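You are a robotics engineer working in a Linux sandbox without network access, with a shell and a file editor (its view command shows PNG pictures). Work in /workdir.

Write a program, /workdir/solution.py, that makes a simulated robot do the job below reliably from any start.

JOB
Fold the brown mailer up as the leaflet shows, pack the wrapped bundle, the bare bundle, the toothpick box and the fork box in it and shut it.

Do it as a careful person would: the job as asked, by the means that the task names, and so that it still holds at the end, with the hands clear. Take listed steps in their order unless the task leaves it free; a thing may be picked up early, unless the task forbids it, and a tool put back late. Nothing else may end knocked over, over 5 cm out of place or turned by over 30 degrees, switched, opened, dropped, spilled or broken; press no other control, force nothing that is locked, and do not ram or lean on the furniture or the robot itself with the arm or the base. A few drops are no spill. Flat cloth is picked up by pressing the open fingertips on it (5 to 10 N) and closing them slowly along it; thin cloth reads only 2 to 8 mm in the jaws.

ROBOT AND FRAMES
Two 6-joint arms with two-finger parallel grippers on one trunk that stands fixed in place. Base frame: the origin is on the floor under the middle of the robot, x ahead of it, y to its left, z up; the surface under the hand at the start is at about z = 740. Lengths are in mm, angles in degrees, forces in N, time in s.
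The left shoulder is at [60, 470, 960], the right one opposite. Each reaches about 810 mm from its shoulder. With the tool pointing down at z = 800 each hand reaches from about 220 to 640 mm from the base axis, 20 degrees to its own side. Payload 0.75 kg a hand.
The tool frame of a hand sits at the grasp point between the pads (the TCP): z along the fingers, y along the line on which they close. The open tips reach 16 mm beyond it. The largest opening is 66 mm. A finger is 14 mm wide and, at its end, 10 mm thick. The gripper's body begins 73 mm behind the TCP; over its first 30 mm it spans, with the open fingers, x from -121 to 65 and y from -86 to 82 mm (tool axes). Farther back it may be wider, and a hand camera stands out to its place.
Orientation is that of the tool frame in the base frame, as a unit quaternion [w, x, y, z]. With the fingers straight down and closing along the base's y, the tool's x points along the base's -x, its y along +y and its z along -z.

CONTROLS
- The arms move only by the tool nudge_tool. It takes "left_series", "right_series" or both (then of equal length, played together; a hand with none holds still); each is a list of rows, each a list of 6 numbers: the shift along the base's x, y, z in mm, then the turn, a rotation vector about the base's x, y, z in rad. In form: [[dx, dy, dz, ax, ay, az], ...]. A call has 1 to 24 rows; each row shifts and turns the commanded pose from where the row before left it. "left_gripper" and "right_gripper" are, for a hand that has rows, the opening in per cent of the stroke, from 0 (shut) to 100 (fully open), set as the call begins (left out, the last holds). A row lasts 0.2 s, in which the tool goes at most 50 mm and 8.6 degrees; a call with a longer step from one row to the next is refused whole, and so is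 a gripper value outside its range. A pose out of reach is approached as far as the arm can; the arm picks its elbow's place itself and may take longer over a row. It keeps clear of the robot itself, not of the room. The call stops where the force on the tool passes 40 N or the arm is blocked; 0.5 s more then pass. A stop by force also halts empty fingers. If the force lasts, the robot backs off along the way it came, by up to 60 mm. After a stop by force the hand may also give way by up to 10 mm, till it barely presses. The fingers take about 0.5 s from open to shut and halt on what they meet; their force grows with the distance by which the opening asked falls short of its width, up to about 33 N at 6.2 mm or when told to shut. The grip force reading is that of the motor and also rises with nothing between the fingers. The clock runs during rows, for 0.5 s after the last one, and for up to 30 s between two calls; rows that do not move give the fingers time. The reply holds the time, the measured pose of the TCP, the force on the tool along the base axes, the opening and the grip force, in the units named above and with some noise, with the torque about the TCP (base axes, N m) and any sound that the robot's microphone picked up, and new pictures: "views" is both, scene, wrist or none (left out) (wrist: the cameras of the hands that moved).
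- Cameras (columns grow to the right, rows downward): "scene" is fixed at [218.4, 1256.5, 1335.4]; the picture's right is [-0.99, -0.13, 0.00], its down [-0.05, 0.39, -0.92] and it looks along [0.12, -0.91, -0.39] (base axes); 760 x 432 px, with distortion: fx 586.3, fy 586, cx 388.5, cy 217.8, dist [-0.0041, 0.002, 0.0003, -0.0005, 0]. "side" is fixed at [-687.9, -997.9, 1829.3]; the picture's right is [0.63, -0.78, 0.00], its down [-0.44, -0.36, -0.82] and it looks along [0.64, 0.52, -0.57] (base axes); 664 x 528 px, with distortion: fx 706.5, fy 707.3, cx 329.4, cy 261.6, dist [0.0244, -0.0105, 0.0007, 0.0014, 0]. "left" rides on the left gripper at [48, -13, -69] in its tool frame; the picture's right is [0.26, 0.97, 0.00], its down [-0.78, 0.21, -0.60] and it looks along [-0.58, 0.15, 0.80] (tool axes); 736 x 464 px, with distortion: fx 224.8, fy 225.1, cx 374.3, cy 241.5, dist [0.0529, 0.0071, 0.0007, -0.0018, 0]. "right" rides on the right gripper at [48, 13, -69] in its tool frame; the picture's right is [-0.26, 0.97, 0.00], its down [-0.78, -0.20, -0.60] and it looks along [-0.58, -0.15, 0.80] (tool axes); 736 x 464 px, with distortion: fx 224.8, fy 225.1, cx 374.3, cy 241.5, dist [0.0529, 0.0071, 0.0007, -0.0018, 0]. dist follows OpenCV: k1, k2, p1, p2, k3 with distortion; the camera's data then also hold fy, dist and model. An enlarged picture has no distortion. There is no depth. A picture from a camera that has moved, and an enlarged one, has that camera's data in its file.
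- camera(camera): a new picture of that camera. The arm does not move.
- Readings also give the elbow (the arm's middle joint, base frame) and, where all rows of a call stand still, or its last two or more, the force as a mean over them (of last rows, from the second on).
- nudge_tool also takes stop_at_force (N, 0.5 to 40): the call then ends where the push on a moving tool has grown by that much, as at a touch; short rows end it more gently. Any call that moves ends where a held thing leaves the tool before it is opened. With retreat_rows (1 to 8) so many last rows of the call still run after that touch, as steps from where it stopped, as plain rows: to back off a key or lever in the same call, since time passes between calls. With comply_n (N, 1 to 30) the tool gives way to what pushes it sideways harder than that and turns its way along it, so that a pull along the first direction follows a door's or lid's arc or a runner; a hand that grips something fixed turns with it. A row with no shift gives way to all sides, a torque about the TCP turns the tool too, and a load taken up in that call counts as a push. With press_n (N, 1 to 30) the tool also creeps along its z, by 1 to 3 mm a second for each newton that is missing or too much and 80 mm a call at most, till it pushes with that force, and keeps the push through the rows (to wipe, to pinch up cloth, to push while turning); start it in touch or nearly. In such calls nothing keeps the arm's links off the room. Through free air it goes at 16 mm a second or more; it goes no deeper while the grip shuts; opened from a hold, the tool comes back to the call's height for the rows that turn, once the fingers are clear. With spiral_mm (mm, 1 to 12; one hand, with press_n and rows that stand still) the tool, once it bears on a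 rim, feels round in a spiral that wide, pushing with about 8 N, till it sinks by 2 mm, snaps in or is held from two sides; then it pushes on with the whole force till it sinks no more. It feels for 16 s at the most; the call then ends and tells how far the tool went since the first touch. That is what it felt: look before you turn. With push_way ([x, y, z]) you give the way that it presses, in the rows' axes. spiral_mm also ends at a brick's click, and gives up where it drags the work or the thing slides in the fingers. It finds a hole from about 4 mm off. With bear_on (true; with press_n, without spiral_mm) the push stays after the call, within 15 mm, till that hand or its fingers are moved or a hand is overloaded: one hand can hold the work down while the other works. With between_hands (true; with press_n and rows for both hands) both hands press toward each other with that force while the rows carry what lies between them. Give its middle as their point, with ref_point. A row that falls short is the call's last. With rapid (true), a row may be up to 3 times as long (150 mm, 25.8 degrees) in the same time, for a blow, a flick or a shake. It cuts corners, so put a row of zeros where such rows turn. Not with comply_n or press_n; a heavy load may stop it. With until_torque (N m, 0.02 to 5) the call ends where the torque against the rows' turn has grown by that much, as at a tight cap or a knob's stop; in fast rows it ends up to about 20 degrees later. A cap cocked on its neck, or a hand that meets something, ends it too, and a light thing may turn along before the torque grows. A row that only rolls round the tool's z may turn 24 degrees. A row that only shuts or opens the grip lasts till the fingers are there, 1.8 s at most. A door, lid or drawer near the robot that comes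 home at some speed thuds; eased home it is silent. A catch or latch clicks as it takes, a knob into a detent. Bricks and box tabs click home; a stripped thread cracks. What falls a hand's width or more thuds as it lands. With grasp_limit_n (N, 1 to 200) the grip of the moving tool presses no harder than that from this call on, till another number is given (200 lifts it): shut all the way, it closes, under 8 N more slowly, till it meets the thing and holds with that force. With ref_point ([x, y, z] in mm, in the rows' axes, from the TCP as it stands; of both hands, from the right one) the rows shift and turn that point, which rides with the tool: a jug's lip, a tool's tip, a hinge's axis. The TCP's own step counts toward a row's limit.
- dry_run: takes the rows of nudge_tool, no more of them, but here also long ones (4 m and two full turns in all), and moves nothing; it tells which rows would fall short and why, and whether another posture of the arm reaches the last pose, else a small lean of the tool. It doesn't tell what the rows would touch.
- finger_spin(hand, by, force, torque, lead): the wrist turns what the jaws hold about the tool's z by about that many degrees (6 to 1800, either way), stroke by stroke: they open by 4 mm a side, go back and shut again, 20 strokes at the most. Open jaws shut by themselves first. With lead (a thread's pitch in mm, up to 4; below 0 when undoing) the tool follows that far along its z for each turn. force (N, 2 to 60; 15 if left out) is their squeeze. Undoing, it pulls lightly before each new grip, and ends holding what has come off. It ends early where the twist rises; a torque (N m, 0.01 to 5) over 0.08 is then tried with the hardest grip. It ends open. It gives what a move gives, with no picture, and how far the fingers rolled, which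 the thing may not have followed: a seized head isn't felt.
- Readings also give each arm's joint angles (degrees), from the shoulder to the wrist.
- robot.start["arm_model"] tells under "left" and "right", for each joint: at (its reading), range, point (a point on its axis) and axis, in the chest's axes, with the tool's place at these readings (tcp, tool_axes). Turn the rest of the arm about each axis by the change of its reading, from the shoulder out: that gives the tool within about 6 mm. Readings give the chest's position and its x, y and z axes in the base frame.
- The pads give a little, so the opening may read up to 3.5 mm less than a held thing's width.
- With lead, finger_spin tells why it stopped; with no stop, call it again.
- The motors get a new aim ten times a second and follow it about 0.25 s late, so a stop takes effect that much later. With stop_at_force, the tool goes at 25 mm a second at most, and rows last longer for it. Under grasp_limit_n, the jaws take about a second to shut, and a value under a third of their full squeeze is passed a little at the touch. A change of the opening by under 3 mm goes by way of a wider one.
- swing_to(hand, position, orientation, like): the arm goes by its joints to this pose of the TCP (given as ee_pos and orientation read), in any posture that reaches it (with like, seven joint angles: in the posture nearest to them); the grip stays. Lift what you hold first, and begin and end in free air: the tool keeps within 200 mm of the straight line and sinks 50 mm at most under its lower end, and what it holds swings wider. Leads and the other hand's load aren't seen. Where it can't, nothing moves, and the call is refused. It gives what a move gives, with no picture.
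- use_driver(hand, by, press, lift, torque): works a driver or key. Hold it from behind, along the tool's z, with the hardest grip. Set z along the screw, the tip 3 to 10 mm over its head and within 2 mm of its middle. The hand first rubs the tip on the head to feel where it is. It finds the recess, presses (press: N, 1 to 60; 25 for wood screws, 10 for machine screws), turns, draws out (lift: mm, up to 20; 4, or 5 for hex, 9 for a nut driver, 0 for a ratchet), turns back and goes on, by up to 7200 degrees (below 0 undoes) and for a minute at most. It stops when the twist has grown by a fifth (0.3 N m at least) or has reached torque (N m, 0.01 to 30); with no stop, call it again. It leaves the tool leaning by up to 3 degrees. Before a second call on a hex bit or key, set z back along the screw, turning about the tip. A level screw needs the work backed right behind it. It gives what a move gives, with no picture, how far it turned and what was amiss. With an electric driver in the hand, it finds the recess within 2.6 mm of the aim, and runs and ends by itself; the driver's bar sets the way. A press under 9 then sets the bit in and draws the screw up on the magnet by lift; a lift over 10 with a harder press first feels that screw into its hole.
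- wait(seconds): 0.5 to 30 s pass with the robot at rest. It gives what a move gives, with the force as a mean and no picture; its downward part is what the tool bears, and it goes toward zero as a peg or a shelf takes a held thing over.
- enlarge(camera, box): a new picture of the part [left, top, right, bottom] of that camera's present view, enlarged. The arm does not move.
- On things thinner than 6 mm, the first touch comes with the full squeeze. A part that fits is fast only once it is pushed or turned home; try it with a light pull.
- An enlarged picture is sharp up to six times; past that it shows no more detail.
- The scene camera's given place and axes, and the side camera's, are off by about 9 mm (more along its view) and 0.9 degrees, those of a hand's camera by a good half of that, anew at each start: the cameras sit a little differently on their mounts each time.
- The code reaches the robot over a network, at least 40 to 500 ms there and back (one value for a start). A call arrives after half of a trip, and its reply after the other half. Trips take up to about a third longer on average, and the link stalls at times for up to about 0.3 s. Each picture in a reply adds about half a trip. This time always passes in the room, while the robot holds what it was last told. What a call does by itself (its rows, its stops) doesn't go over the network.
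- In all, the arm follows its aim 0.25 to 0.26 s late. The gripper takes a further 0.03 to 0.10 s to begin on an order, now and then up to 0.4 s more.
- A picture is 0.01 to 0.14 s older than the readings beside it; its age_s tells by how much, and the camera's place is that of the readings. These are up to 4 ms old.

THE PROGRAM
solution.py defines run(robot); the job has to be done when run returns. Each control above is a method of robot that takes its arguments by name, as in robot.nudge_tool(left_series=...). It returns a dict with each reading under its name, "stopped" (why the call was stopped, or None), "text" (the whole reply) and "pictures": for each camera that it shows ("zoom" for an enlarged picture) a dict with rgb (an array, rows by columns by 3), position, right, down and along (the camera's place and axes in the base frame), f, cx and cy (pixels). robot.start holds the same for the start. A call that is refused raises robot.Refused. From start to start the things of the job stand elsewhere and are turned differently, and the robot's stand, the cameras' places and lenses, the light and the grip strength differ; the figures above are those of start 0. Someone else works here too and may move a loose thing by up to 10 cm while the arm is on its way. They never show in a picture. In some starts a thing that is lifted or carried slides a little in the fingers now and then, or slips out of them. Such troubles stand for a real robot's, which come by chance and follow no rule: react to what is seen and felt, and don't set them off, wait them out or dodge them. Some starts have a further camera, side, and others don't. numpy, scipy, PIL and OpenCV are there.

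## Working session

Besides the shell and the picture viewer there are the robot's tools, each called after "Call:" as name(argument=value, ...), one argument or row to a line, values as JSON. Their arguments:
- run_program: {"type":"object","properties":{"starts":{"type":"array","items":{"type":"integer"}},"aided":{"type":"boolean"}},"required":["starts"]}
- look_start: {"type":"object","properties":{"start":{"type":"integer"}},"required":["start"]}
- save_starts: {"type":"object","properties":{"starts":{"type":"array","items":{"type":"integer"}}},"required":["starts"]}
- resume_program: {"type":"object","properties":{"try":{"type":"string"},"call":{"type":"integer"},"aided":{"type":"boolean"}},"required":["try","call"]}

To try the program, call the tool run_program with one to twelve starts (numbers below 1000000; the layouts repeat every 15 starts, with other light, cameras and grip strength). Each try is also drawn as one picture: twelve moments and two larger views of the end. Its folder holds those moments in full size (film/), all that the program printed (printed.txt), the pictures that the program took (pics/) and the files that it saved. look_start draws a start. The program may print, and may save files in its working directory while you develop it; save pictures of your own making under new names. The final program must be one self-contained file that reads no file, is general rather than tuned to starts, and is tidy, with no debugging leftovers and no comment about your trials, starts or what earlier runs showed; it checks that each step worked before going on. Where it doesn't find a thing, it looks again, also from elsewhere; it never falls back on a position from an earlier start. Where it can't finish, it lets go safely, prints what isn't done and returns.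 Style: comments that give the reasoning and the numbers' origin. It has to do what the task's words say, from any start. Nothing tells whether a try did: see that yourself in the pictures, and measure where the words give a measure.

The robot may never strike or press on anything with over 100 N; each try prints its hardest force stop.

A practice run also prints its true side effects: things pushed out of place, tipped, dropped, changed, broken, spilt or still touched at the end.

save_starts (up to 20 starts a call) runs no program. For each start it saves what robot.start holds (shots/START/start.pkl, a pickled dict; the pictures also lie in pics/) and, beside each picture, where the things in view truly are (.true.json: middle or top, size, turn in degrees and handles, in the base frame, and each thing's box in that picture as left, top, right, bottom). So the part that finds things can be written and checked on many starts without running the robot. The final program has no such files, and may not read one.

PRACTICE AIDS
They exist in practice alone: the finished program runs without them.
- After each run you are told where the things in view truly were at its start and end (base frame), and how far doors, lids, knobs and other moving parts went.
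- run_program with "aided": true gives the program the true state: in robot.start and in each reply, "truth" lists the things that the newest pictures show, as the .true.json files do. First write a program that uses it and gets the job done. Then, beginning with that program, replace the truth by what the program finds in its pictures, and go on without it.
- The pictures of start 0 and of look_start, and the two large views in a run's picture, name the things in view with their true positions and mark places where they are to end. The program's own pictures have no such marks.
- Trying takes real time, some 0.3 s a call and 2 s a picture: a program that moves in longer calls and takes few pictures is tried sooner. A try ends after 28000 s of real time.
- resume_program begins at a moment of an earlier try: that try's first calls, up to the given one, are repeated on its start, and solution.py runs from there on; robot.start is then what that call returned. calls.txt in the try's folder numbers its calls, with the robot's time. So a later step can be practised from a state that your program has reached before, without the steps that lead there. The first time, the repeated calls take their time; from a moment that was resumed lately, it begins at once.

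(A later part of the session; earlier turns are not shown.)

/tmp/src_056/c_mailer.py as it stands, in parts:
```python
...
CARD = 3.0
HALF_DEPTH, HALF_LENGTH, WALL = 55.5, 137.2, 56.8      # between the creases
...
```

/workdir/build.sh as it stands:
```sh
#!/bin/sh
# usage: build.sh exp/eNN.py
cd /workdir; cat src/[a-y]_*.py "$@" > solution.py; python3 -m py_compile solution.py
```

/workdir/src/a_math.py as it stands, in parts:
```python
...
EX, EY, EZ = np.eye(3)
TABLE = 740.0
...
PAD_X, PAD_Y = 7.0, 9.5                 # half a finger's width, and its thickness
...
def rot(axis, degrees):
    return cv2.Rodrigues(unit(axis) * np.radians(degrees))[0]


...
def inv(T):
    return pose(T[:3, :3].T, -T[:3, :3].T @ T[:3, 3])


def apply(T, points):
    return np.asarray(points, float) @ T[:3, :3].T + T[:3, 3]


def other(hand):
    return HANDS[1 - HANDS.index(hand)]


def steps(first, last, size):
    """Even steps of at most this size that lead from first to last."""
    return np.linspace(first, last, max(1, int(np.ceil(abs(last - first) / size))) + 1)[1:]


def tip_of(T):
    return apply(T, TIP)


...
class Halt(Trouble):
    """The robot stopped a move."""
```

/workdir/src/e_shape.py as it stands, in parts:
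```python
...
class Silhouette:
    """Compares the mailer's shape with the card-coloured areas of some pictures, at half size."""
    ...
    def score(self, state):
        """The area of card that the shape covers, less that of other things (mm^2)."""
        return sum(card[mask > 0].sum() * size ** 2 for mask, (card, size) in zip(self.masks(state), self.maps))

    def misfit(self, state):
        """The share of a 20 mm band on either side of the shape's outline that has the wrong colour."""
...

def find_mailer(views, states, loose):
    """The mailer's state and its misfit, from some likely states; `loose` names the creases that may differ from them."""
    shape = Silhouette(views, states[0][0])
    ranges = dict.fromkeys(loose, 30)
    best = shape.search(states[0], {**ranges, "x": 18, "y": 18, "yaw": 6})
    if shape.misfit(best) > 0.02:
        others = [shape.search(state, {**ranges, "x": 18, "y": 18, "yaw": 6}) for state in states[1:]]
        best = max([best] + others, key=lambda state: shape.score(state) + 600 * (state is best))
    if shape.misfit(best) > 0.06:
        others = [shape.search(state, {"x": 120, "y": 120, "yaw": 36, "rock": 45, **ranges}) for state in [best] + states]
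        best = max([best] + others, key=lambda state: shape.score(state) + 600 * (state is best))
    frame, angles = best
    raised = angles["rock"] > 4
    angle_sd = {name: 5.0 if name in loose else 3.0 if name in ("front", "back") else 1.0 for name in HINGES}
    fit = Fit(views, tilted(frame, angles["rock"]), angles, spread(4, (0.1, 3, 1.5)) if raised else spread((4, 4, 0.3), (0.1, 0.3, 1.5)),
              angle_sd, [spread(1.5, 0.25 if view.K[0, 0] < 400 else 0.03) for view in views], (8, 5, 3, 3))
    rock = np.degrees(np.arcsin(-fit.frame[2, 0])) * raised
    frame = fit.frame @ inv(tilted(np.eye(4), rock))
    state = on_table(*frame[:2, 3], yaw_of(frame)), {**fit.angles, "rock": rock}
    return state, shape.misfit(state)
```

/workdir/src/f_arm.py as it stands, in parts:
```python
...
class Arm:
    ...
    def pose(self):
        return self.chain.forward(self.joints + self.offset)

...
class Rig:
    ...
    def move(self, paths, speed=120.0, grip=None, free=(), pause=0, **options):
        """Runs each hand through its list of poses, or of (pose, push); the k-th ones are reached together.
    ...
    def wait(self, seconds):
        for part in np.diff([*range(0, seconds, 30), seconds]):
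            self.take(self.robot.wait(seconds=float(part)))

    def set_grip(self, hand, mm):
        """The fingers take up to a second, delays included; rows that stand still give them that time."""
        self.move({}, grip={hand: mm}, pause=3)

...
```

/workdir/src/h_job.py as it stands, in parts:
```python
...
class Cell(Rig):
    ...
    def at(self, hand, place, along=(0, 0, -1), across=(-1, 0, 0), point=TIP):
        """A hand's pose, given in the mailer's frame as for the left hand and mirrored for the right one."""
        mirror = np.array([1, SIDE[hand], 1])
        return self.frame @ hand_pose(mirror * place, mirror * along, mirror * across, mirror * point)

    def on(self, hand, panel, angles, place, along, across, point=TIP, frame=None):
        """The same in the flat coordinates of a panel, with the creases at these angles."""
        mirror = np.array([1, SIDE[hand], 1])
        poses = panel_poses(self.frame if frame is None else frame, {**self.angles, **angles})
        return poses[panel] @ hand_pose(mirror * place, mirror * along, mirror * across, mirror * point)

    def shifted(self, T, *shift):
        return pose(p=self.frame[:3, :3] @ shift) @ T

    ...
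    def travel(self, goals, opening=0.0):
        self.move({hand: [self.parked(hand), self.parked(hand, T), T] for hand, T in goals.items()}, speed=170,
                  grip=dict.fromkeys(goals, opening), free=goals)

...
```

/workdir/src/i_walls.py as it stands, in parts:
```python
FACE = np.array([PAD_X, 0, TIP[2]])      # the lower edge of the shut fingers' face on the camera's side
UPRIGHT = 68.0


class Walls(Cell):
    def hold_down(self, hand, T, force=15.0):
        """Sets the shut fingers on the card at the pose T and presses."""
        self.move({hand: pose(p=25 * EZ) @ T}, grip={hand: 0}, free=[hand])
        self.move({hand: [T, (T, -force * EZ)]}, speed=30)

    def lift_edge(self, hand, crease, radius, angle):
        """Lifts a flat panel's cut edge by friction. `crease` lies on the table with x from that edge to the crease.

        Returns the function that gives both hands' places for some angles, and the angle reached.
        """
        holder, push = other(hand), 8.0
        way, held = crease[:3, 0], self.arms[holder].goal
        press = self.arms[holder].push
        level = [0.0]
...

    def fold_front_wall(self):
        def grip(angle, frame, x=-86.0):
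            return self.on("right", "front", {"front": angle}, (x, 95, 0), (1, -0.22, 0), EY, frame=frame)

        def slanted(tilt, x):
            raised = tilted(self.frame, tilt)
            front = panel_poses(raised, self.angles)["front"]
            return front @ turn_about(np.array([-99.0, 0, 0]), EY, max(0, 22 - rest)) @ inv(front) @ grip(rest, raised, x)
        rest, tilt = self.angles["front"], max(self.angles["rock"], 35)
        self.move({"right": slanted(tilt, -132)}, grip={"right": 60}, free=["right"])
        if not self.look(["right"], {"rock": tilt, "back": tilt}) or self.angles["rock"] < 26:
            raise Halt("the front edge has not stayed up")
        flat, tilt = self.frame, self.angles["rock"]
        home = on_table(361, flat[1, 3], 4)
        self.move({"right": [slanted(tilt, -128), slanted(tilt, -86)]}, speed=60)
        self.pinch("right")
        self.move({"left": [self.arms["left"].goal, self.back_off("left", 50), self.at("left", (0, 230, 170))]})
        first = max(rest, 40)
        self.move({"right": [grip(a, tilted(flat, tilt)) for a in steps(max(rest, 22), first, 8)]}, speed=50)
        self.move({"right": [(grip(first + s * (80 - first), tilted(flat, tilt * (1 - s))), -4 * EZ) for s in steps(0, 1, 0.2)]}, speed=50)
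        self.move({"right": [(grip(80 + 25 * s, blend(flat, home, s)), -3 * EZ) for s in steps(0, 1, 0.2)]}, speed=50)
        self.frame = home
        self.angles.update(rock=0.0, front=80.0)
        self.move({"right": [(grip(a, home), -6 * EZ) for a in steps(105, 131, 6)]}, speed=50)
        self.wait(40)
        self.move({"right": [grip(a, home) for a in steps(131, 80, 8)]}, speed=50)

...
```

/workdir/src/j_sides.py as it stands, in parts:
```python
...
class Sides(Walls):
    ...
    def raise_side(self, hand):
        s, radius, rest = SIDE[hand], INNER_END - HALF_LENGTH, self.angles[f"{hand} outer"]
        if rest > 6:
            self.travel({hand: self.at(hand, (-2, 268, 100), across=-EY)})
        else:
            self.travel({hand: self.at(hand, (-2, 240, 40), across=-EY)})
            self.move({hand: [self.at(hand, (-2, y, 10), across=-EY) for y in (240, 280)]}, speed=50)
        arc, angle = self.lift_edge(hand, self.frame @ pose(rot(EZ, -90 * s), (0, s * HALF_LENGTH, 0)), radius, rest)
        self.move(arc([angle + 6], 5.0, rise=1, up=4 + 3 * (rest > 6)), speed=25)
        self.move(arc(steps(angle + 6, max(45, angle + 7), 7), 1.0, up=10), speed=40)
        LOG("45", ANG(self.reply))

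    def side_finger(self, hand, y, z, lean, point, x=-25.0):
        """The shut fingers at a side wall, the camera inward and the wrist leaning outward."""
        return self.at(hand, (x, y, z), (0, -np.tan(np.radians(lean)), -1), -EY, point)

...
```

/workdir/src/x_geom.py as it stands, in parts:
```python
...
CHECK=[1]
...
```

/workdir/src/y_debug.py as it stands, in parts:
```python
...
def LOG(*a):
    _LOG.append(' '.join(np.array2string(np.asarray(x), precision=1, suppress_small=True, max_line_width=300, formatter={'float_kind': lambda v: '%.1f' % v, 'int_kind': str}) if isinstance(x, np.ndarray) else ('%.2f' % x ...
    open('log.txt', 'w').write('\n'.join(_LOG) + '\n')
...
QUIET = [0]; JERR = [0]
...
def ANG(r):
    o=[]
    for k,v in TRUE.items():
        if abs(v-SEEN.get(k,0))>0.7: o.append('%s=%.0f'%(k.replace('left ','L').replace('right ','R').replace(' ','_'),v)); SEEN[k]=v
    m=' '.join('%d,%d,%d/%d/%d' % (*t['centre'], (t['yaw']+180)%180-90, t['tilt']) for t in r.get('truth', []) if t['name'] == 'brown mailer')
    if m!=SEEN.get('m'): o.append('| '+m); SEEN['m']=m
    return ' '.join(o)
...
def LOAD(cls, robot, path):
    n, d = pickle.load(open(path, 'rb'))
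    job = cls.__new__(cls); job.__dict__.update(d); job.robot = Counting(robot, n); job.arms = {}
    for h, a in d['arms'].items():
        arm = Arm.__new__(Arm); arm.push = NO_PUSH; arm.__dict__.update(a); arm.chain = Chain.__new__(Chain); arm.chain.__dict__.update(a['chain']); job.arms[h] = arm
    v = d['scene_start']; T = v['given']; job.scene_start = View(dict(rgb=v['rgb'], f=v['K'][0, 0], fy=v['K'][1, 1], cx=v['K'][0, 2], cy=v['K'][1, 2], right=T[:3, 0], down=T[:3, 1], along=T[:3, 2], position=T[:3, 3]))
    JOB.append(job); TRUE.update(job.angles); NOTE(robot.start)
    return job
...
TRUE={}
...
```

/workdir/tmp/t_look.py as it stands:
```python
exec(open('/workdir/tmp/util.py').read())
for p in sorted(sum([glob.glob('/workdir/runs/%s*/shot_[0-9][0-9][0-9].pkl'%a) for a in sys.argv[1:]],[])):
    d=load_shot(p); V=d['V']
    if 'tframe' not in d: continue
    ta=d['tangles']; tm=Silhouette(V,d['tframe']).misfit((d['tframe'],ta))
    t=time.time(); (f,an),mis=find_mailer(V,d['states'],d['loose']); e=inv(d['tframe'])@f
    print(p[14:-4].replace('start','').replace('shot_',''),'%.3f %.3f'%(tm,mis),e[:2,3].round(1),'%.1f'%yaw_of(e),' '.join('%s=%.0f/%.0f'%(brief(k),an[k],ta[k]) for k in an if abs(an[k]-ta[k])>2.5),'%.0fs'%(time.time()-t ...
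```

Call:
resume_program(
  try="073_start205",
  call=28,
  aided=true,
)

```text
start 205: the program ran to its end; ended at 127 s after 38 calls; force stops 1, the hardest at 40 N; side effects: none; picture: runs/074_start205/film.png
truly, at the start (base frame, mm): brown mailer middle [389.0, 60.0, 741.0], turned -104.0 degrees; wrapped bundle middle [438.0, 356.0, 750.0], turned -86.0 degrees; brown mailer inside top [393.0, 59.0, 743.0], turned -104.0 degrees; bare bundle middle [535.0, -312.0, 750.0], turned -96.0 degrees; toothpick box middle [331.0, 457.0, 750.0], turned -25.0 degrees; fork box middle [341.0, -411.0, 750.0], turned 4.0 degrees; brown mailer right wall top middle [343.0, -132.0, 741.0], turned to 0.0 degrees (shut 90.0, open 0.0); brown mailer right outer wall middle [350.0, -101.0, 741.0], turned to 0.0 degrees (shut 90.0, open 0.0); brown mailer right inner wall middle [335.0, -162.0, 741.0], turned to 0.0 degrees (shut 90.0, open 0.0); brown mailer right front ear middle [271.0, -74.0, 741.0], turned to -0.0 degrees (shut 90.0, open 0.0); brown mailer right back ear middle [432.0, -113.0, 741.0], turned to 0.0 degrees (shut 90.0, open 0.0); brown mailer left front ear middle [345.0, 234.0, 741.0], turned to -0.0 degrees (shut 90.0, open 0.0); brown mailer front wall middle [307.0, 80.0, 741.0], turned to -0.0 degrees (shut 90.0, open 0.0); brown mailer right lid wing middle [517.0, -122.0, 741.0], turned to 0.0 degrees (shut 90.0, open 0.0); brown mailer left outer wall middle [428.0, 222.0, 741.0], turned to 0.0 degrees (shut 90.0, open 0.0); brown mailer left wall top middle [435.0, 253.0, 741.0], turned to 0.0 degrees (shut 90.0, open 0.0)
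truly, at the end (base frame, mm): brown mailer middle [380.0, 55.0, 742.0], turned -91.0 degrees; wrapped bundle middle [438.0, 356.0, 750.0], turned -86.0 degrees; brown mailer inside top [384.0, 55.0, 743.0], turned -91.0 degrees; bare bundle middle [535.0, -312.0, 750.0], turned -96.0 degrees; toothpick box middle [331.0, 457.0, 750.0], turned -25.0 degrees; fork box middle [341.0, -411.0, 750.0], turned 4.0 degrees; brown mailer back wall middle [465.0, 54.0, 741.0], turned to 0.0 degrees (shut 90.0, open 0.0); brown mailer front wall middle [297.0, 56.0, 742.0], turned to -0.0 degrees (shut 90.0, open 0.0); brown mailer lid middle [547.0, 54.0, 742.0], turned to 0.2 degrees (shut 90.0, open 0.0); brown mailer left back ear middle [465.0, 213.0, 742.0], turned to 0.2 degrees (shut 90.0, open 0.0); brown mailer right front ear middle [296.0, -102.0, 742.0], turned to 0.0 degrees (shut 90.0, open 0.0); brown mailer left lid wing middle [549.0, 200.0, 742.0], turned to 0.4 degrees (shut 90.0, open 0.0); brown mailer tuck flap middle [626.0, 53.0, 742.0], turned to -0.0 degrees (shut 90.0, open 0.0); brown mailer left outer wall middle [382.0, 221.0, 742.0], turned to 0.1 degrees (shut 90.0, open 0.0); brown mailer right outer wall middle [379.0, -111.0, 742.0], turned to 0.0 degrees (shut 90.0, open 0.0); brown mailer right lid wing middle [546.0, -93.0, 742.0], turned to 0.3 degrees (shut 90.0, open 0.0)
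truly, parts that move: brown mailer right wall top turns from 90 (shut) to 0 (open) degrees: 0 at the start, 0 to 0 on the way, 0 at the end; brown mailer right outer wall turns from 90 (shut) to 0 (open) degrees: 0 at the start, 0 to 0.1 on the way, 0 at the end; brown mailer right inner wall turns from 90 (shut) to 0 (open) degrees: 0 at the start, 0 to 0 on the way, -0 at the end; brown mailer right front ear turns from 90 (shut) to 0 (open) degrees: -0 at the start, -0 to -0 on the way, 0 at the end; brown mailer right back ear turns from 90 (shut) to 0 (open) degrees: 0 at the start, 0 to 0.1 on the way, 0.1 at the end; brown mailer left front ear turns from 90 (shut) to 0 (open) degrees: -0 at the start, -0 to -0 on the way, 0 at the end; brown mailer front wall turns from 90 (shut) to 0 (open) degrees: -0 at the start, -0.1 to 1.4 on the way, -0 at the end; brown mailer right lid wing turns from 90 (shut) to 0 (open) degrees: 0 at the start, 0 to 0.3 on the way, 0.3 at the end
```

```bash
cd /workdir; cat runs/074_start205/log.txt | cut -c1-420
```

```text
N8 lean-8 down1 v10 level -0.6 | dn x-6.1 z-0.0 l-8 h-0.0 | at x-4.4 z-1.3 l-8 h-0.0 | N x-1.1 z-1.1 l-8 h-0.0 | a1 x-1.2 z0.3 l-8 h1.5 | a2.5 x-1.1 z4.1 l-8 h5.2 | a5 x-0.7 z11.7 l-8 h12.7 | a10 x21.4 z30.8 l4 h1.1 | off x-9.8 z12.0 l0 h1.1 front=1 | 379,55,742/-1/0
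N8 lean-8 down4 v10 level -0.2 | dn x-6.3 z0.0 l-8 h-0.1 | at x-6.4 z-1.5 l-8 h-0.1 | N x-2.5 z-1.5 l-8 h-0.1 | a1 x-2.7 z0.3 l-8 h2.0 | a2.5 x-2.6 z4.0 l-8 h5.6 | a5 x-2.1 z12.0 l-8 h13.1 | a10 x21.4 z32.3 l4 h1.1 | off x-10.6 z12.1 l-0 h1.1 
  #65 t=126.9 L [100.1 26.1 3.1] err [-2.9 1.1 0.1] F [-5 5 1] R [-120.7 -25.7 -0.8] err [-1.7 -0.7 0.1] F [2 3 1] STOPPED stopped in row 5 (left hand): the force on the tool passed its limit at 40 N (the readings are from after the stop); the commanded pose is now the measured one front=-0 | 380,55,742/-1/0
TROUBLE stopped in row 5 (left hand): the force on the tool passed its limit at 40 N (the readings are from after the stop); the commanded pose is now the measured one
SNAP 1 trouble  L [0.0 0.0 0.0] op0.0 R [0.0 0.0 0.0] op0.0
```

```bash
cd /workdir; cat > exp/e101.py <<'E'


def go(robot):
    import glob
    y0=[t for t in robot.start['truth'] if t['name']=='brown mailer'][0]['centre'][1]
    j=LOAD(Job,robot,'/workdir/runs/073_start%s/ck_028.pkl'%('205' if y0>40 else '202')); QUIET[0]=1; CHECK[0]=0
    self=j; y=j.frame[1,3]
    lift_y, hold = -25 if y > 35 else 25, self.at("left", (103, max(25, 70 - y), CARD))
    self.travel({"left": pose(p=70 * EZ) @ hold, "right": self.at("right", (-125, 110, 110), across=EX)})
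    self.hold_down("left", hold, 15)
    self.move({"right": self.at("right", (-130, -lift_y, 50), across=EX)})
    hand='right'; holder='left'; radius=HALF_DEPTH+112
    way, held = j.frame[:3, 0], self.arms[holder].goal
    press = self.arms[holder].push
    level=[0.0]; crease=j.frame@pose(p=(HALF_DEPTH,lift_y,0))
    def finger(h,lean,roll=0,yaw=0,corner=0,up=0,gap=0):
        R=rot(EZ,-yaw)@rot(EY,-lean)@rot(EX,roll)@np.diag([1.,-1,-1])
        p=np.array([-np.sqrt(radius**2-h*h)-gap,corner*w,h+level[0]])
        return crease@pose(R,p-R@(FACE-corner*w*EY-up*EZ))
    def st(tag):
        T=inv(j.frame)@self.arms[hand].pose; a,b=apply(T,FACE-w*EY),apply(T,FACE+w*EY); bk,f=TRUE['back'],TRUE['front']
        h=167.5*np.sin(np.radians(bk))+56.5*np.sin(np.radians(f))
        return '%s h%.1f A%.1f B%.1f x%.0f'%(tag,h,h-a[2]+level[0],h-b[2]+level[0],(tip_of(self.arms[hand].pose)-tip_of(self.arms[hand].goal))@way)
    def go_(poses,force,rise=0,**k): self.move({hand:[(T,force*way+rise*EZ) for T in poses],holder:[(held,press-0.6*force*way)]},**k)
    for op,roll,yaw,N in ((0,15,7,6),(22,9,5,6),(0,15,7,8),(22,9,5,8)):
        o=[]; w=op/2+PAD_Y; gain=2*w*np.sin(np.radians(roll))
        self.move({hand:[finger(25,0,gap=-18)],holder:[(held,press)]},speed=40,grip={hand:op},free=[hand])
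        self.move({hand:[finger(3,0,gap=-18),(finger(3,0,gap=-18),-3*EZ),finger(12,0,gap=-18)]},speed=30)
        self.move({hand:finger(8,-8,-3,yaw,1,gap=9)},speed=40,free=[hand])
        T=finger(0,-8,-3,yaw,1,gap=7)
        self.move({hand: [T, (T, -3 * EZ)]}, speed=20)
        level[0] = np.clip(apply(self.arms[hand].pose, FACE-w*EY)[2] - TABLE, -4, 4)
        o.append('op%d N%d level %.1f'%(op,N,level[0]))
        T=finger(0,-8,-3,yaw,1)
        self.move({hand: [(T, -2 * EZ)]}, speed=15); go_([T],N,-1,speed=10); o.append(st('N'))
        go_([finger(3,-8,-3,yaw,1),finger(10,-8,roll,yaw,1)],N,speed=30); o.append(st('roll'))
        go_([finger(10,-8,roll,0,1),finger(10,-8,roll,-yaw,-1,gain)],N,speed=30); o.append(st('yaw'))
        go_([finger(12,0,0,-yaw,-1,gain),finger(15,4,0,0,-1,gain)],N,0.5,speed=40); o.append(st('flat'))
        go_([finger(35,12,up=gain)],N,1,speed=25); o.append(st('35'))
        go_([finger(12,0,up=gain)],N,0,speed=40)
        go_([finger(12,0,up=gain),finger(20,0,gap=12)],0,speed=30)
        LOG(' | '.join(o),ANG(self.reply))
E
./build.sh exp/e101.py
```

```text
(no output)
```

Call:
resume_program(
  try="073_start205",
  call=28,
  aided=true,
)

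```text
start 205: the program ran to its end; ended at 169 s after 53 calls; force stops 0; side effects: sample box back is still touched; picture: runs/075_start205/film.png
truly, at the start (base frame, mm): brown mailer middle [389.0, 60.0, 741.0], turned -104.0 degrees; wrapped bundle middle [438.0, 356.0, 750.0], turned -86.0 degrees; brown mailer inside top [393.0, 59.0, 743.0], turned -104.0 degrees; bare bundle middle [535.0, -312.0, 750.0], turned -96.0 degrees; toothpick box middle [331.0, 457.0, 750.0], turned -25.0 degrees; fork box middle [341.0, -411.0, 750.0], turned 4.0 degrees; brown mailer right wall top middle [343.0, -132.0, 741.0], turned to 0.0 degrees (shut 90.0, open 0.0); brown mailer right outer wall middle [350.0, -101.0, 741.0], turned to 0.0 degrees (shut 90.0, open 0.0); brown mailer right inner wall middle [335.0, -162.0, 741.0], turned to 0.0 degrees (shut 90.0, open 0.0); brown mailer right front ear middle [271.0, -74.0, 741.0], turned to -0.0 degrees (shut 90.0, open 0.0); brown mailer right back ear middle [432.0, -113.0, 741.0], turned to 0.0 degrees (shut 90.0, open 0.0); brown mailer left front ear middle [345.0, 234.0, 741.0], turned to -0.0 degrees (shut 90.0, open 0.0); brown mailer front wall middle [307.0, 80.0, 741.0], turned to -0.0 degrees (shut 90.0, open 0.0); brown mailer right lid wing middle [517.0, -122.0, 741.0], turned to 0.0 degrees (shut 90.0, open 0.0); brown mailer left outer wall middle [428.0, 222.0, 741.0], turned to 0.0 degrees (shut 90.0, open 0.0); brown mailer left wall top middle [435.0, 253.0, 741.0], turned to 0.0 degrees (shut 90.0, open 0.0)
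truly, at the end (base frame, mm): brown mailer middle [382.0, 53.0, 742.0], turned -90.0 degrees; wrapped bundle middle [438.0, 356.0, 750.0], turned -86.0 degrees; brown mailer inside top [386.0, 53.0, 743.0], turned -90.0 degrees; bare bundle middle [535.0, -312.0, 750.0], turned -96.0 degrees; toothpick box middle [331.0, 457.0, 750.0], turned -25.0 degrees; fork box middle [341.0, -411.0, 750.0], turned 4.0 degrees; brown mailer back wall middle [466.0, 53.0, 741.0], turned to -0.0 degrees (shut 90.0, open 0.0); brown mailer front wall middle [298.0, 53.0, 742.0], turned to -0.0 degrees (shut 90.0, open 0.0); brown mailer lid middle [548.0, 53.0, 742.0], turned to 0.4 degrees (shut 90.0, open 0.0); brown mailer left back ear middle [464.0, 211.0, 742.0], turned to 0.1 degrees (shut 90.0, open 0.0); brown mailer left lid wing middle [549.0, 200.0, 742.0], turned to 0.1 degrees (shut 90.0, open 0.0); brown mailer tuck flap middle [627.0, 54.0, 742.0], turned to -0.0 degrees (shut 90.0, open 0.0); brown mailer right front ear middle [300.0, -106.0, 742.0], turned to 0.0 degrees (shut 90.0, open 0.0); brown mailer left outer wall middle [381.0, 219.0, 742.0], turned to 0.0 degrees (shut 90.0, open 0.0); brown mailer right lid wing middle [549.0, -93.0, 742.0], turned to 0.1 degrees (shut 90.0, open 0.0); brown mailer right back ear middle [465.0, -105.0, 742.0], turned to 0.1 degrees (shut 90.0, open 0.0)
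truly, parts that move: brown mailer right wall top turns from 90 (shut) to 0 (open) degrees: 0 at the start, 0 to 0 on the way, 0 at the end; brown mailer right outer wall turns from 90 (shut) to 0 (open) degrees: 0 at the start, 0 to 0 on the way, 0 at the end; brown mailer right inner wall turns from 90 (shut) to 0 (open) degrees: 0 at the start, 0 to 0 on the way, -0 at the end; brown mailer right front ear turns from 90 (shut) to 0 (open) degrees: -0 at the start, -0 to -0 on the way, 0 at the end; brown mailer right back ear turns from 90 (shut) to 0 (open) degrees: 0 at the start, 0 to 0.1 on the way, 0.1 at the end; brown mailer left front ear turns from 90 (shut) to 0 (open) degrees: -0 at the start, -0 to -0 on the way, 0 at the end; brown mailer front wall turns from 90 (shut) to 0 (open) degrees: -0 at the start, -0 to 2.8 on the way, -0 at the end; brown mailer right lid wing turns from 90 (shut) to 0 (open) degrees: 0 at the start, 0 to 0.1 on the way, 0.1 at the end
```

```bash
cd /workdir; cat runs/075_start205/log.txt | cut -c1-420
```

```text
op0 N6 level -1.4 | N h-0.0 A0.4 B-0.6 x-0 | roll h5.5 A-2.3 B2.6 x-0 | yaw h5.7 A-2.3 B2.5 x0 | flat h8.7 A0.8 B0.8 x-1 | 35 h29.7 A1.0 B1.0 x-2 front=1 | 381,54,742/-1/0
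op22 N6 level -1.6 | N h-0.0 A0.2 B-2.0 x-0 | roll h5.2 A-1.9 B4.3 x-0 | yaw h6.3 A-2.2 B4.1 x0 | flat h9.1 A3.4 B3.3 x-1 | 35 h28.2 A1.9 B1.9 x-2 | 381,54,742/0/0
op0 N8 level -2.0 | N h-0.0 A0.1 B-1.0 x0 | roll h3.4 A-2.8 B2.0 x1 | yaw h4.8 A-2.8 B2.1 x1 | flat h8.1 A0.8 B0.8 x0 | 35 h29.3 A0.3 B0.2 x-0 | 382,53,742/0/0
op22 N8 level -1.8 | N h-0.0 A0.1 B-2.0 x2 | roll h-0.0 A-11.4 B-4.6 x22 | yaw h-0.0 A-12.4 B-5.5 x23 | flat h-0.0 A-11.2 B-11.0 x22 | 35 h-0.0 A-32.7 B-32.5 x21 front=-0
```

```bash
cd /workdir; python3 - <<'E'
s=open('exp/e101.py').read()
a=s.index("    for op,roll,yaw,N in")
s=s[:a]+'''    for op,r0,roll,yaw,N,lean,v in ((60,-2,4,3,6,-8,15),(60,-2,4,3,6,-3,15),(60,-2,4,3,4,-5,15),(60,-2,4,3,9,-5,15),(60,-2,4,3,6,-5,40),(0,0,0,0,11,-5,15)):
        o=[]; w=op/2+PAD_Y; gain=2*w*np.sin(np.radians(roll))
        self.move({hand:[finger(25,0,gap=-18)],holder:[(held,press)]},speed=60,grip={hand:op},free=[hand])
        self.move({hand:[finger(3,0,gap=-18),(finger(3,0,gap=-18),-3*EZ),finger(12,0,gap=-18)]},speed=40)
        self.move({hand:finger(8,lean,r0,yaw,1,gap=9)},speed=60,free=[hand])
        T=finger(0,lean,r0,yaw,1,gap=7)
        self.move({hand: [T, (T, -3 * EZ)]}, speed=20)
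        level[0] = np.clip(apply(self.arms[hand].pose, FACE-w*EY)[2] - TABLE, -4, 4)
        o.append('op%d N%d l%d v%d'%(op,N,lean,v)); L0[0]=TRUE['lid']
        T=finger(0,lean,r0,yaw,1)
        self.move({hand: [(T, -2 * EZ)]}, speed=15); go_([T],N,-1,speed=10); o.append(st('N'))
        go_([finger(9,lean,r0,yaw,1)],N,speed=v); o.append(st('up'))
        if op:
            go_([finger(10,lean,roll,yaw,1)],N,speed=v); o.append(st('roll'))
            go_([finger(10,lean,roll,0,1),finger(10,lean,roll,-yaw,-1,gain)],N,speed=v); o.append(st('yaw'))
            go_([finger(12,0,0,-yaw,-1,gain),finger(15,4,0,0,-1,gain)],N,0.5,speed=40); o.append(st('flat'))
        else:
            go_([finger(11,4)],N,speed=v); o.append(st('lean'))
        go_([finger(38,12,up=gain)],N,1,speed=25); o.append(st('38'))
        go_([finger(12,0,up=gain)],N,0,speed=40)
        go_([finger(12,0,up=gain),finger(20,0,gap=12)],0,speed=30)
        LOG(' | '.join(o))
    self.move({holder:[held,pose(p=30*EZ)@held]})
L0=[0]
'''
s=s.replace("+56.5*np.sin(np.radians(f))","+56.5*np.sin(np.radians(f))+224*np.sin(np.radians(TRUE['lid']-L0[0]))").replace("A%.1f B%.1f x%.0f'%(tag,h,h-a[2]+level[0],h-b[2]+level[0],(tip_of(self.arms[hand].pose)-tip_of(self.arms[hand].goal))@way)","A%.1f B%.1f x%.0f y%.1f'%(tag,h,h-a[2]+level[0],h-b[2]+level[0],(tip_of(self.arms[hand].pose)-tip_of(self.arms[hand].goal))@way,a[1]-lift_y-w)")
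open('exp/e102.py','w').write(s)
E
./build.sh exp/e102.py
```

```text
(no output)
```

Call:
resume_program(
  try="073_start205",
  call=28,
  aided=true,
)

```text
start 205: the program ran to its end; ended at 206 s after 82 calls; force stops 0; side effects: none; picture: runs/076_start205/film.png
truly, at the start (base frame, mm): brown mailer middle [389.0, 60.0, 741.0], turned -104.0 degrees; wrapped bundle middle [438.0, 356.0, 750.0], turned -86.0 degrees; brown mailer inside top [393.0, 59.0, 743.0], turned -104.0 degrees; bare bundle middle [535.0, -312.0, 750.0], turned -96.0 degrees; toothpick box middle [331.0, 457.0, 750.0], turned -25.0 degrees; fork box middle [341.0, -411.0, 750.0], turned 4.0 degrees; brown mailer right wall top middle [343.0, -132.0, 741.0], turned to 0.0 degrees (shut 90.0, open 0.0); brown mailer right outer wall middle [350.0, -101.0, 741.0], turned to 0.0 degrees (shut 90.0, open 0.0); brown mailer right inner wall middle [335.0, -162.0, 741.0], turned to 0.0 degrees (shut 90.0, open 0.0); brown mailer right front ear middle [271.0, -74.0, 741.0], turned to -0.0 degrees (shut 90.0, open 0.0); brown mailer right back ear middle [432.0, -113.0, 741.0], turned to 0.0 degrees (shut 90.0, open 0.0); brown mailer left front ear middle [345.0, 234.0, 741.0], turned to -0.0 degrees (shut 90.0, open 0.0); brown mailer front wall middle [307.0, 80.0, 741.0], turned to -0.0 degrees (shut 90.0, open 0.0); brown mailer right lid wing middle [517.0, -122.0, 741.0], turned to 0.0 degrees (shut 90.0, open 0.0); brown mailer left outer wall middle [428.0, 222.0, 741.0], turned to 0.0 degrees (shut 90.0, open 0.0); brown mailer left wall top middle [435.0, 253.0, 741.0], turned to 0.0 degrees (shut 90.0, open 0.0)
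truly, at the end (base frame, mm): brown mailer middle [384.0, 53.0, 742.0], turned -89.0 degrees; wrapped bundle middle [438.0, 356.0, 750.0], turned -86.0 degrees; brown mailer inside top [388.0, 53.0, 743.0], turned -89.0 degrees; bare bundle middle [535.0, -312.0, 750.0], turned -96.0 degrees; toothpick box middle [331.0, 457.0, 750.0], turned -25.0 degrees; fork box middle [341.0, -411.0, 750.0], turned 4.0 degrees; brown mailer back wall middle [468.0, 54.0, 742.0], turned to -0.0 degrees (shut 90.0, open 0.0); brown mailer front wall middle [300.0, 52.0, 742.0], turned to 0.3 degrees (shut 90.0, open 0.0); brown mailer lid middle [550.0, 55.0, 742.0], turned to 0.6 degrees (shut 90.0, open 0.0); brown mailer left back ear middle [465.0, 212.0, 742.0], turned to 0.2 degrees (shut 90.0, open 0.0); brown mailer left lid wing middle [550.0, 202.0, 742.0], turned to 0.2 degrees (shut 90.0, open 0.0); brown mailer right front ear middle [303.0, -106.0, 742.0], turned to 0.0 degrees (shut 90.0, open 0.0); brown mailer tuck flap middle [629.0, 56.0, 743.0], turned to -0.0 degrees (shut 90.0, open 0.0); brown mailer left outer wall middle [382.0, 219.0, 742.0], turned to 0.1 degrees (shut 90.0, open 0.0); brown mailer left front ear middle [300.0, 211.0, 742.0], turned to 0.0 degrees (shut 90.0, open 0.0); brown mailer right back ear middle [468.0, -104.0, 742.0], turned to 0.1 degrees (shut 90.0, open 0.0)
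truly, parts that move: brown mailer right wall top turns from 90 (shut) to 0 (open) degrees: 0 at the start, 0 to 0 on the way, 0 at the end; brown mailer right outer wall turns from 90 (shut) to 0 (open) degrees: 0 at the start, 0 to 0 on the way, 0 at the end; brown mailer right inner wall turns from 90 (shut) to 0 (open) degrees: 0 at the start, 0 to 0 on the way, -0 at the end; brown mailer right front ear turns from 90 (shut) to 0 (open) degrees: -0 at the start, -0 to -0 on the way, 0 at the end; brown mailer right back ear turns from 90 (shut) to 0 (open) degrees: 0 at the start, 0 to 0.1 on the way, 0.1 at the end; brown mailer left front ear turns from 90 (shut) to 0 (open) degrees: -0 at the start, -0 to -0 on the way, 0 at the end; brown mailer front wall turns from 90 (shut) to 0 (open) degrees: -0 at the start, -0 to 3.6 on the way, 0.3 at the end; brown mailer right lid wing turns from 90 (shut) to 0 (open) degrees: 0 at the start, 0 to 0.1 on the way, 0.1 at the end
```

```bash
cd /workdir; cat runs/076_start205/log.txt | cut -c1-420
```

```text
op60 N6 l-8 v15 | N h0.3 A1.3 B-1.6 x1 y-0.5 | up h8.9 A1.6 B-1.4 x1 y-0.4 | roll h9.2 A1.3 B6.6 x1 y-0.2 | yaw h10.5 A1.4 B6.8 x-0 y-0.1 | flat h14.0 A5.9 B6.1 x-1 y-0.5 | 38 h38.9 A6.7 B7.1 x-0 y-0.2
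op60 N6 l-3 v15 | N h0.2 A0.8 B-2.1 x1 y-0.1 | up h7.2 A0.6 B-2.6 x1 y-0.0 | roll h7.9 A0.2 B5.4 x1 y0.3 | yaw h10.1 A-0.1 B5.5 x0 y1.0 | flat h12.7 A5.0 B4.9 x-0 y0.6 | 38 h32.4 A1.9 B2.0 x-1 y0.9
op60 N4 l-5 v15 | N h0.0 A0.0 B-2.7 x1 y0.6 | up h7.2 A-0.4 B-3.1 x0 y0.5 | roll h6.9 A-0.3 B5.0 x0 y0.7 | yaw h8.0 A-0.3 B4.7 x0 y0.2 | flat h10.9 A4.6 B4.2 x-1 y-0.0 | 38 h31.8 A1.5 B1.4 x-1 y-0.1
op60 N9 l-5 v15 | N h0.0 A-0.3 B-3.2 x2 y0.2 | up h7.2 A-0.2 B-2.7 x2 y1.4 | roll h8.6 A-0.8 B5.0 x2 y1.3 | yaw h9.0 A-0.6 B4.7 x2 y0.4 | flat h11.3 A4.7 B4.4 x3 y-1.9 | 38 h32.3 A2.5 B2.1 x2 y-1.4
op60 N6 l-5 v40 | N h0.0 A-0.2 B-2.9 x3 y-0.1 | up h6.7 A-0.9 B-3.6 x3 y0.2 | roll h6.8 A-0.6 B4.7 x3 y0.1 | yaw h8.7 A-0.5 B4.5 x4 y0.4 | flat h11.9 A3.9 B3.8 x3 y-0.0 | 38 h31.9 A1.1 B1.0 x2 y0.2
op0 N11 l-5 v15 | N h0.0 A-0.1 B-0.2 x2 y0.3 | up h5.2 A0.0 B-0.0 x2 y1.2 | lean h7.0 A-0.1 B-0.3 x4 y-1.1 | 38 h0.3 A-42.2 B-42.1 x29 y-6.5
```

```bash
cd /workdir
mkdir -p bak/c10a && cp src/*.py bak/c10a/
python3 - <<'E'
s=open('src/i_walls.py').read()
a=s.index("    def lift_edge("); b=s.index("    def fold_front_wall(")
s=s[:a]+'''    def lift_edge(self, hand, crease, radius, rest, top, last_push):
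        """Raises a panel by its cut edge from the angle `rest` to `top`, while the other hand holds the mailer.
        `crease` lies on the table with x from that edge to the crease. Returns the function that goes on along the arc.

        No finger gets under card that lies flat. So one of the spread fingers butts the edge and takes it 10 mm up by
        friction; the hand rolls till the other finger's end is 6 mm below the card, and that one takes over as a ramp.
        """
        holder, way = other(hand), crease[:3, 0]
        held, press = self.arms[holder].goal, self.arms[holder].push
        half, level, low = STRIDE / 2 + PAD_Y, 0.0, np.degrees(10 / radius)

        def finger(angle, lean, roll=0.0, yaw=0.0, corner=0, up=6.0, gap=0.0):
            R = rot(EZ, -yaw) @ rot(EY, -lean) @ rot(EX, roll) @ np.diag([1.0, -1, -1])
            place = (-radius * np.cos(np.radians(angle)) - gap, corner * half, radius * np.sin(np.radians(angle)) + level)
            return crease @ pose(R, place - R @ (FACE - corner * half * EY - up * EZ))

        def bear(poses, push, rise, speed):
            self.move({hand: [(T, push * way + rise * EZ) for T in poses], holder: [(held, press - 0.6 * push * way)]}, speed=speed)

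        def arc(angles, push, rise=1.0):
            bear([finger(a, min(a - 1, 24), up=np.interp(a, (22, 45), (6, 8))) for a in angles], push, rise, 40)

        def ahead():
            return (tip_of(self.arms[hand].pose) - tip_of(self.arms[hand].goal)) @ way

        def first(angle, gap=0.0, roll=-2):
            return finger(angle, -5, roll, 3, 1, 0, gap)
        for _ in range(4):
            if rest > 6:
                self.move({hand: finger(rest, min(rest - 1, 24), gap=14)}, speed=60, grip={hand: STRIDE}, free=[hand])
                bear([finger(rest, min(rest - 1, 24))], 4, 0, 15)
            else:
                self.move({hand: first(low, 9)}, speed=60, grip={hand: STRIDE}, free=[hand])
                self.move({hand: [first(0, 7), (first(0, 7), -3 * EZ)]}, speed=20)
                level = np.clip(apply(self.arms[hand].pose, FACE - half * EY)[2] - TABLE, -4, 4)
                self.move({hand: (first(0), -2 * EZ)}, speed=15)
                bear([first(0)], 6, -1, 10)
            before = ahead()
            if rest <= 6:
                bear([first(0.9 * low), first(low, roll=4.7), finger(low, -5, 4.7, 0, 1, 0), finger(low, -5, 4.7, -3, -1)], 6, 0, 20)
                bear([finger(1.2 * low, 0, 0, -3, -1), finger(1.5 * low, 4)], 6, 0.5, 40)
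            arc(steps(max(rest, 1.5 * low), max(rest + 2, 18), 4), 6)
            LOG("lift", level, before, ahead(), ANG(self.reply))
            # Without the card to bear on, the push carries the fingers some 15 mm on.
            if ahead() - before < 8:
                arc(steps(max(rest + 2, 18), top, 6), last_push)
                return arc
            bear([finger(18, 17), finger(18, 0, gap=20)], 0, 0, 40)
            rest = 0
        raise Halt("an edge keeps slipping off the fingers")

    def raise_front_edge(self):
        hold = self.at("left", (103, max(25, 70 - self.frame[1, 3]), CARD))
        self.travel({"left": pose(p=70 * EZ) @ hold, "right": self.at("right", (-125, 110, 110), across=EX)})
        self.hold_down("left", hold)
        self.angles["rock"] = rest = self.angles["back"]
        if rest > 28:
            return
        self.move({"right": self.at("right", (-130, 0, 50 + 2 * rest), across=EX)})
        arc = self.lift_edge("right", self.frame @ pose(p=HALF_DEPTH * EX), HALF_DEPTH + 112, rest, 66, 3)
        self.wait(20)
        arc(steps(66, 34, 5), 1, 0)
        self.move({"right": self.shifted(self.arms["right"].goal, -22, 0, -5)}, speed=25)

'''+s[b:]
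s=s.replace("UPRIGHT = 68.0","UPRIGHT = 68.0\nSTRIDE = 54.0")
open('src/i_walls.py','w').write(s)
s=open('src/j_sides.py').read()
a=s.index("        if rest > 6:\n            self.travel({hand: self.at(hand, (-2, 268"); b=s.index("    def side_finger(")
s=s[:a]+'''        if rest > 6:
            self.travel({hand: self.at(hand, (-2, 268, 100), across=-EY)}, STRIDE)
        else:
            self.travel({hand: self.at(hand, (-2, 240, 40), across=-EY)}, STRIDE)
            self.move({hand: [self.at(hand, (-2, y, 10), across=-EY) for y in (240, 280)]}, speed=50)
        self.lift_edge(hand, self.frame @ pose(rot(EZ, -90 * s), (-2, s * HALF_LENGTH, 0)), radius, rest, max(45, rest + 7), 1)
        self.set_grip(hand, 0)
        LOG("45", ANG(self.reply))

'''+s[b:]
open('src/j_sides.py','w').write(s)

s=open('src/e_shape.py').read()
a=s.index("def find_mailer("); b=s.index("    frame, angles = best")
s=s[:a]+'''def find_mailer(views, states, loose):
    """The mailer's state and its misfit, from some likely states; `loose` names the creases that may differ from them."""
    shape = Silhouette(views, states[0][0])

    def search(state, reach, wide):
        names = ["lift" if name == "back" and state[1]["rock"] > 4 else name for name in loose]
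        place = {"x": reach, "y": reach, "yaw": reach / 3}
        return shape.search(state, {**place, **dict.fromkeys(names, 30)} if wide else {**dict.fromkeys(names, 30), **place})
    best = search(states[0], 18, False)
    for reach, wide, enough in ((18, False, 0.015), (60, True, 0.03), (120, True, 0.06)):
        if shape.misfit(best) > enough:
            others = [search(state, reach, wide) for state in (states + [best] if wide else states[1:])]
            best = max([best] + others, key=lambda state: shape.score(state) + 600 * (state is best))
'''+s[b:]
open('src/e_shape.py','w').write(s)
s=open('tmp/t_look.py').read()
s=s.replace("    t=time.time();","""    if 'lift' in d['loose']: d['loose']=['back']
    if len(V)==3 and 'front' in d['loose'] and len(d['states'])==2: d['states']+=[(d['states'][0][0],{**d['states'][1][1],**e}) for e in (dict(front=1,back=32,rock=32),dict(front=66,back=30,rock=30),dict(front=1,back=1,rock=0),dict(front=77,back=45,rock=0))]
    t=time.time();""")
open('tmp/t_look.py','w').write(s)
E
python3 tmp/t_look.py 073
```

```text
073_201/028 0.009 0.002 [0.4 0.2] -0.3  1s
073_201/054 0.005 0.003 [-0.2  2.5] 0.0  1s
073_201/069 0.090 0.041 [-0.8  3.8] -0.2 back=28/31 2s
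073_201/078 0.002 0.002 [-0.1  0.3] 0.2  12s
073_201/086 0.030 0.014 [0.3 2.1] 0.1  2s
073_201/097 0.002 0.002 [ 0.1 -0.2] 0.2 front=63/66 6s
073_201/101 0.013 0.009 [ 0.6 -0.5] 0.1  5s
073_201/108 0.004 0.001 [0.4 1.1] 0.2 front=60/66 1s
073_201/123 0.034 0.022 [0.6 3.5] -0.2 front=75/79 2s
073_201/133 0.004 0.002 [1.  0.9] -0.0  11s
073_202/028 0.003 0.002 [-0.1 -0.2] 0.1  1s
073_202/072 0.008 0.014 [0.5 1.6] 0.4 front=-4/1 back=36/34 1s
073_202/081 0.010 0.009 [ 0.1 -0.2] 0.3  5s
073_202/088 0.009 0.010 [0.9 1.3] 0.5 front=7/1 1s
073_202/097 0.014 0.009 [ 0.1 -0. ] 0.4  7s
073_202/101 0.011 0.005 [-0.1 -0.2] 0.5  6s
073_202/108 0.011 0.007 [0.4 1.6] 0.5 front=9/1 back=30/33 rock=31/34 1s
073_202/117 0.013 0.009 [0.7 0.5] 0.4  7s
073_205/028 0.006 0.002 [ 0.4 -0.6] -0.0  1s
073_205/080 0.002 0.002 [-0.1 -0.5] -0.0  7s
073_205/124 0.008 0.013 [1.4 0.7] 0.6 front=-4/1 1s
073_205/139 0.024 0.013 [1.  0.7] 0.0  1s
073_205/148 0.043 0.003 [-0.4 -0.2] 0.3  14s
073_205/156 0.014 0.013 [ 0.  -1.2] 0.1 front=79/63 2s
073_207/028 0.007 0.002 [1.2 0. ] 0.1  1s
073_207/037 0.006 0.003 [ 0.7 -0. ] 0.2  1s
073_207/063 0.017 0.021 [0.7 0.7] 0.0 front=-7/1 back=35/32 2s
073_207/072 0.008 0.006 [ 0.5 -0.3] -0.1  7s
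073_207/076 0.011 0.009 [ 0.8 -0.7] -0.1  7s
073_207/092 0.017 0.017 [-0.9  2. ] -0.2 front=10/1 back=32/35 rock=32/35 3s
073_207/101 0.009 0.027 [-0.2  0.4] -0.2 front=10/1 rock=32/35 7s
073_207/108 0.014 0.019 [0.7 1.9] -0.3 front=18/1 back=28/34 rock=29/35 2s
073_207/117 0.010 0.030 [0.9 0.1] -0.3 front=10/1 back=32/34 rock=32/35 6s
```

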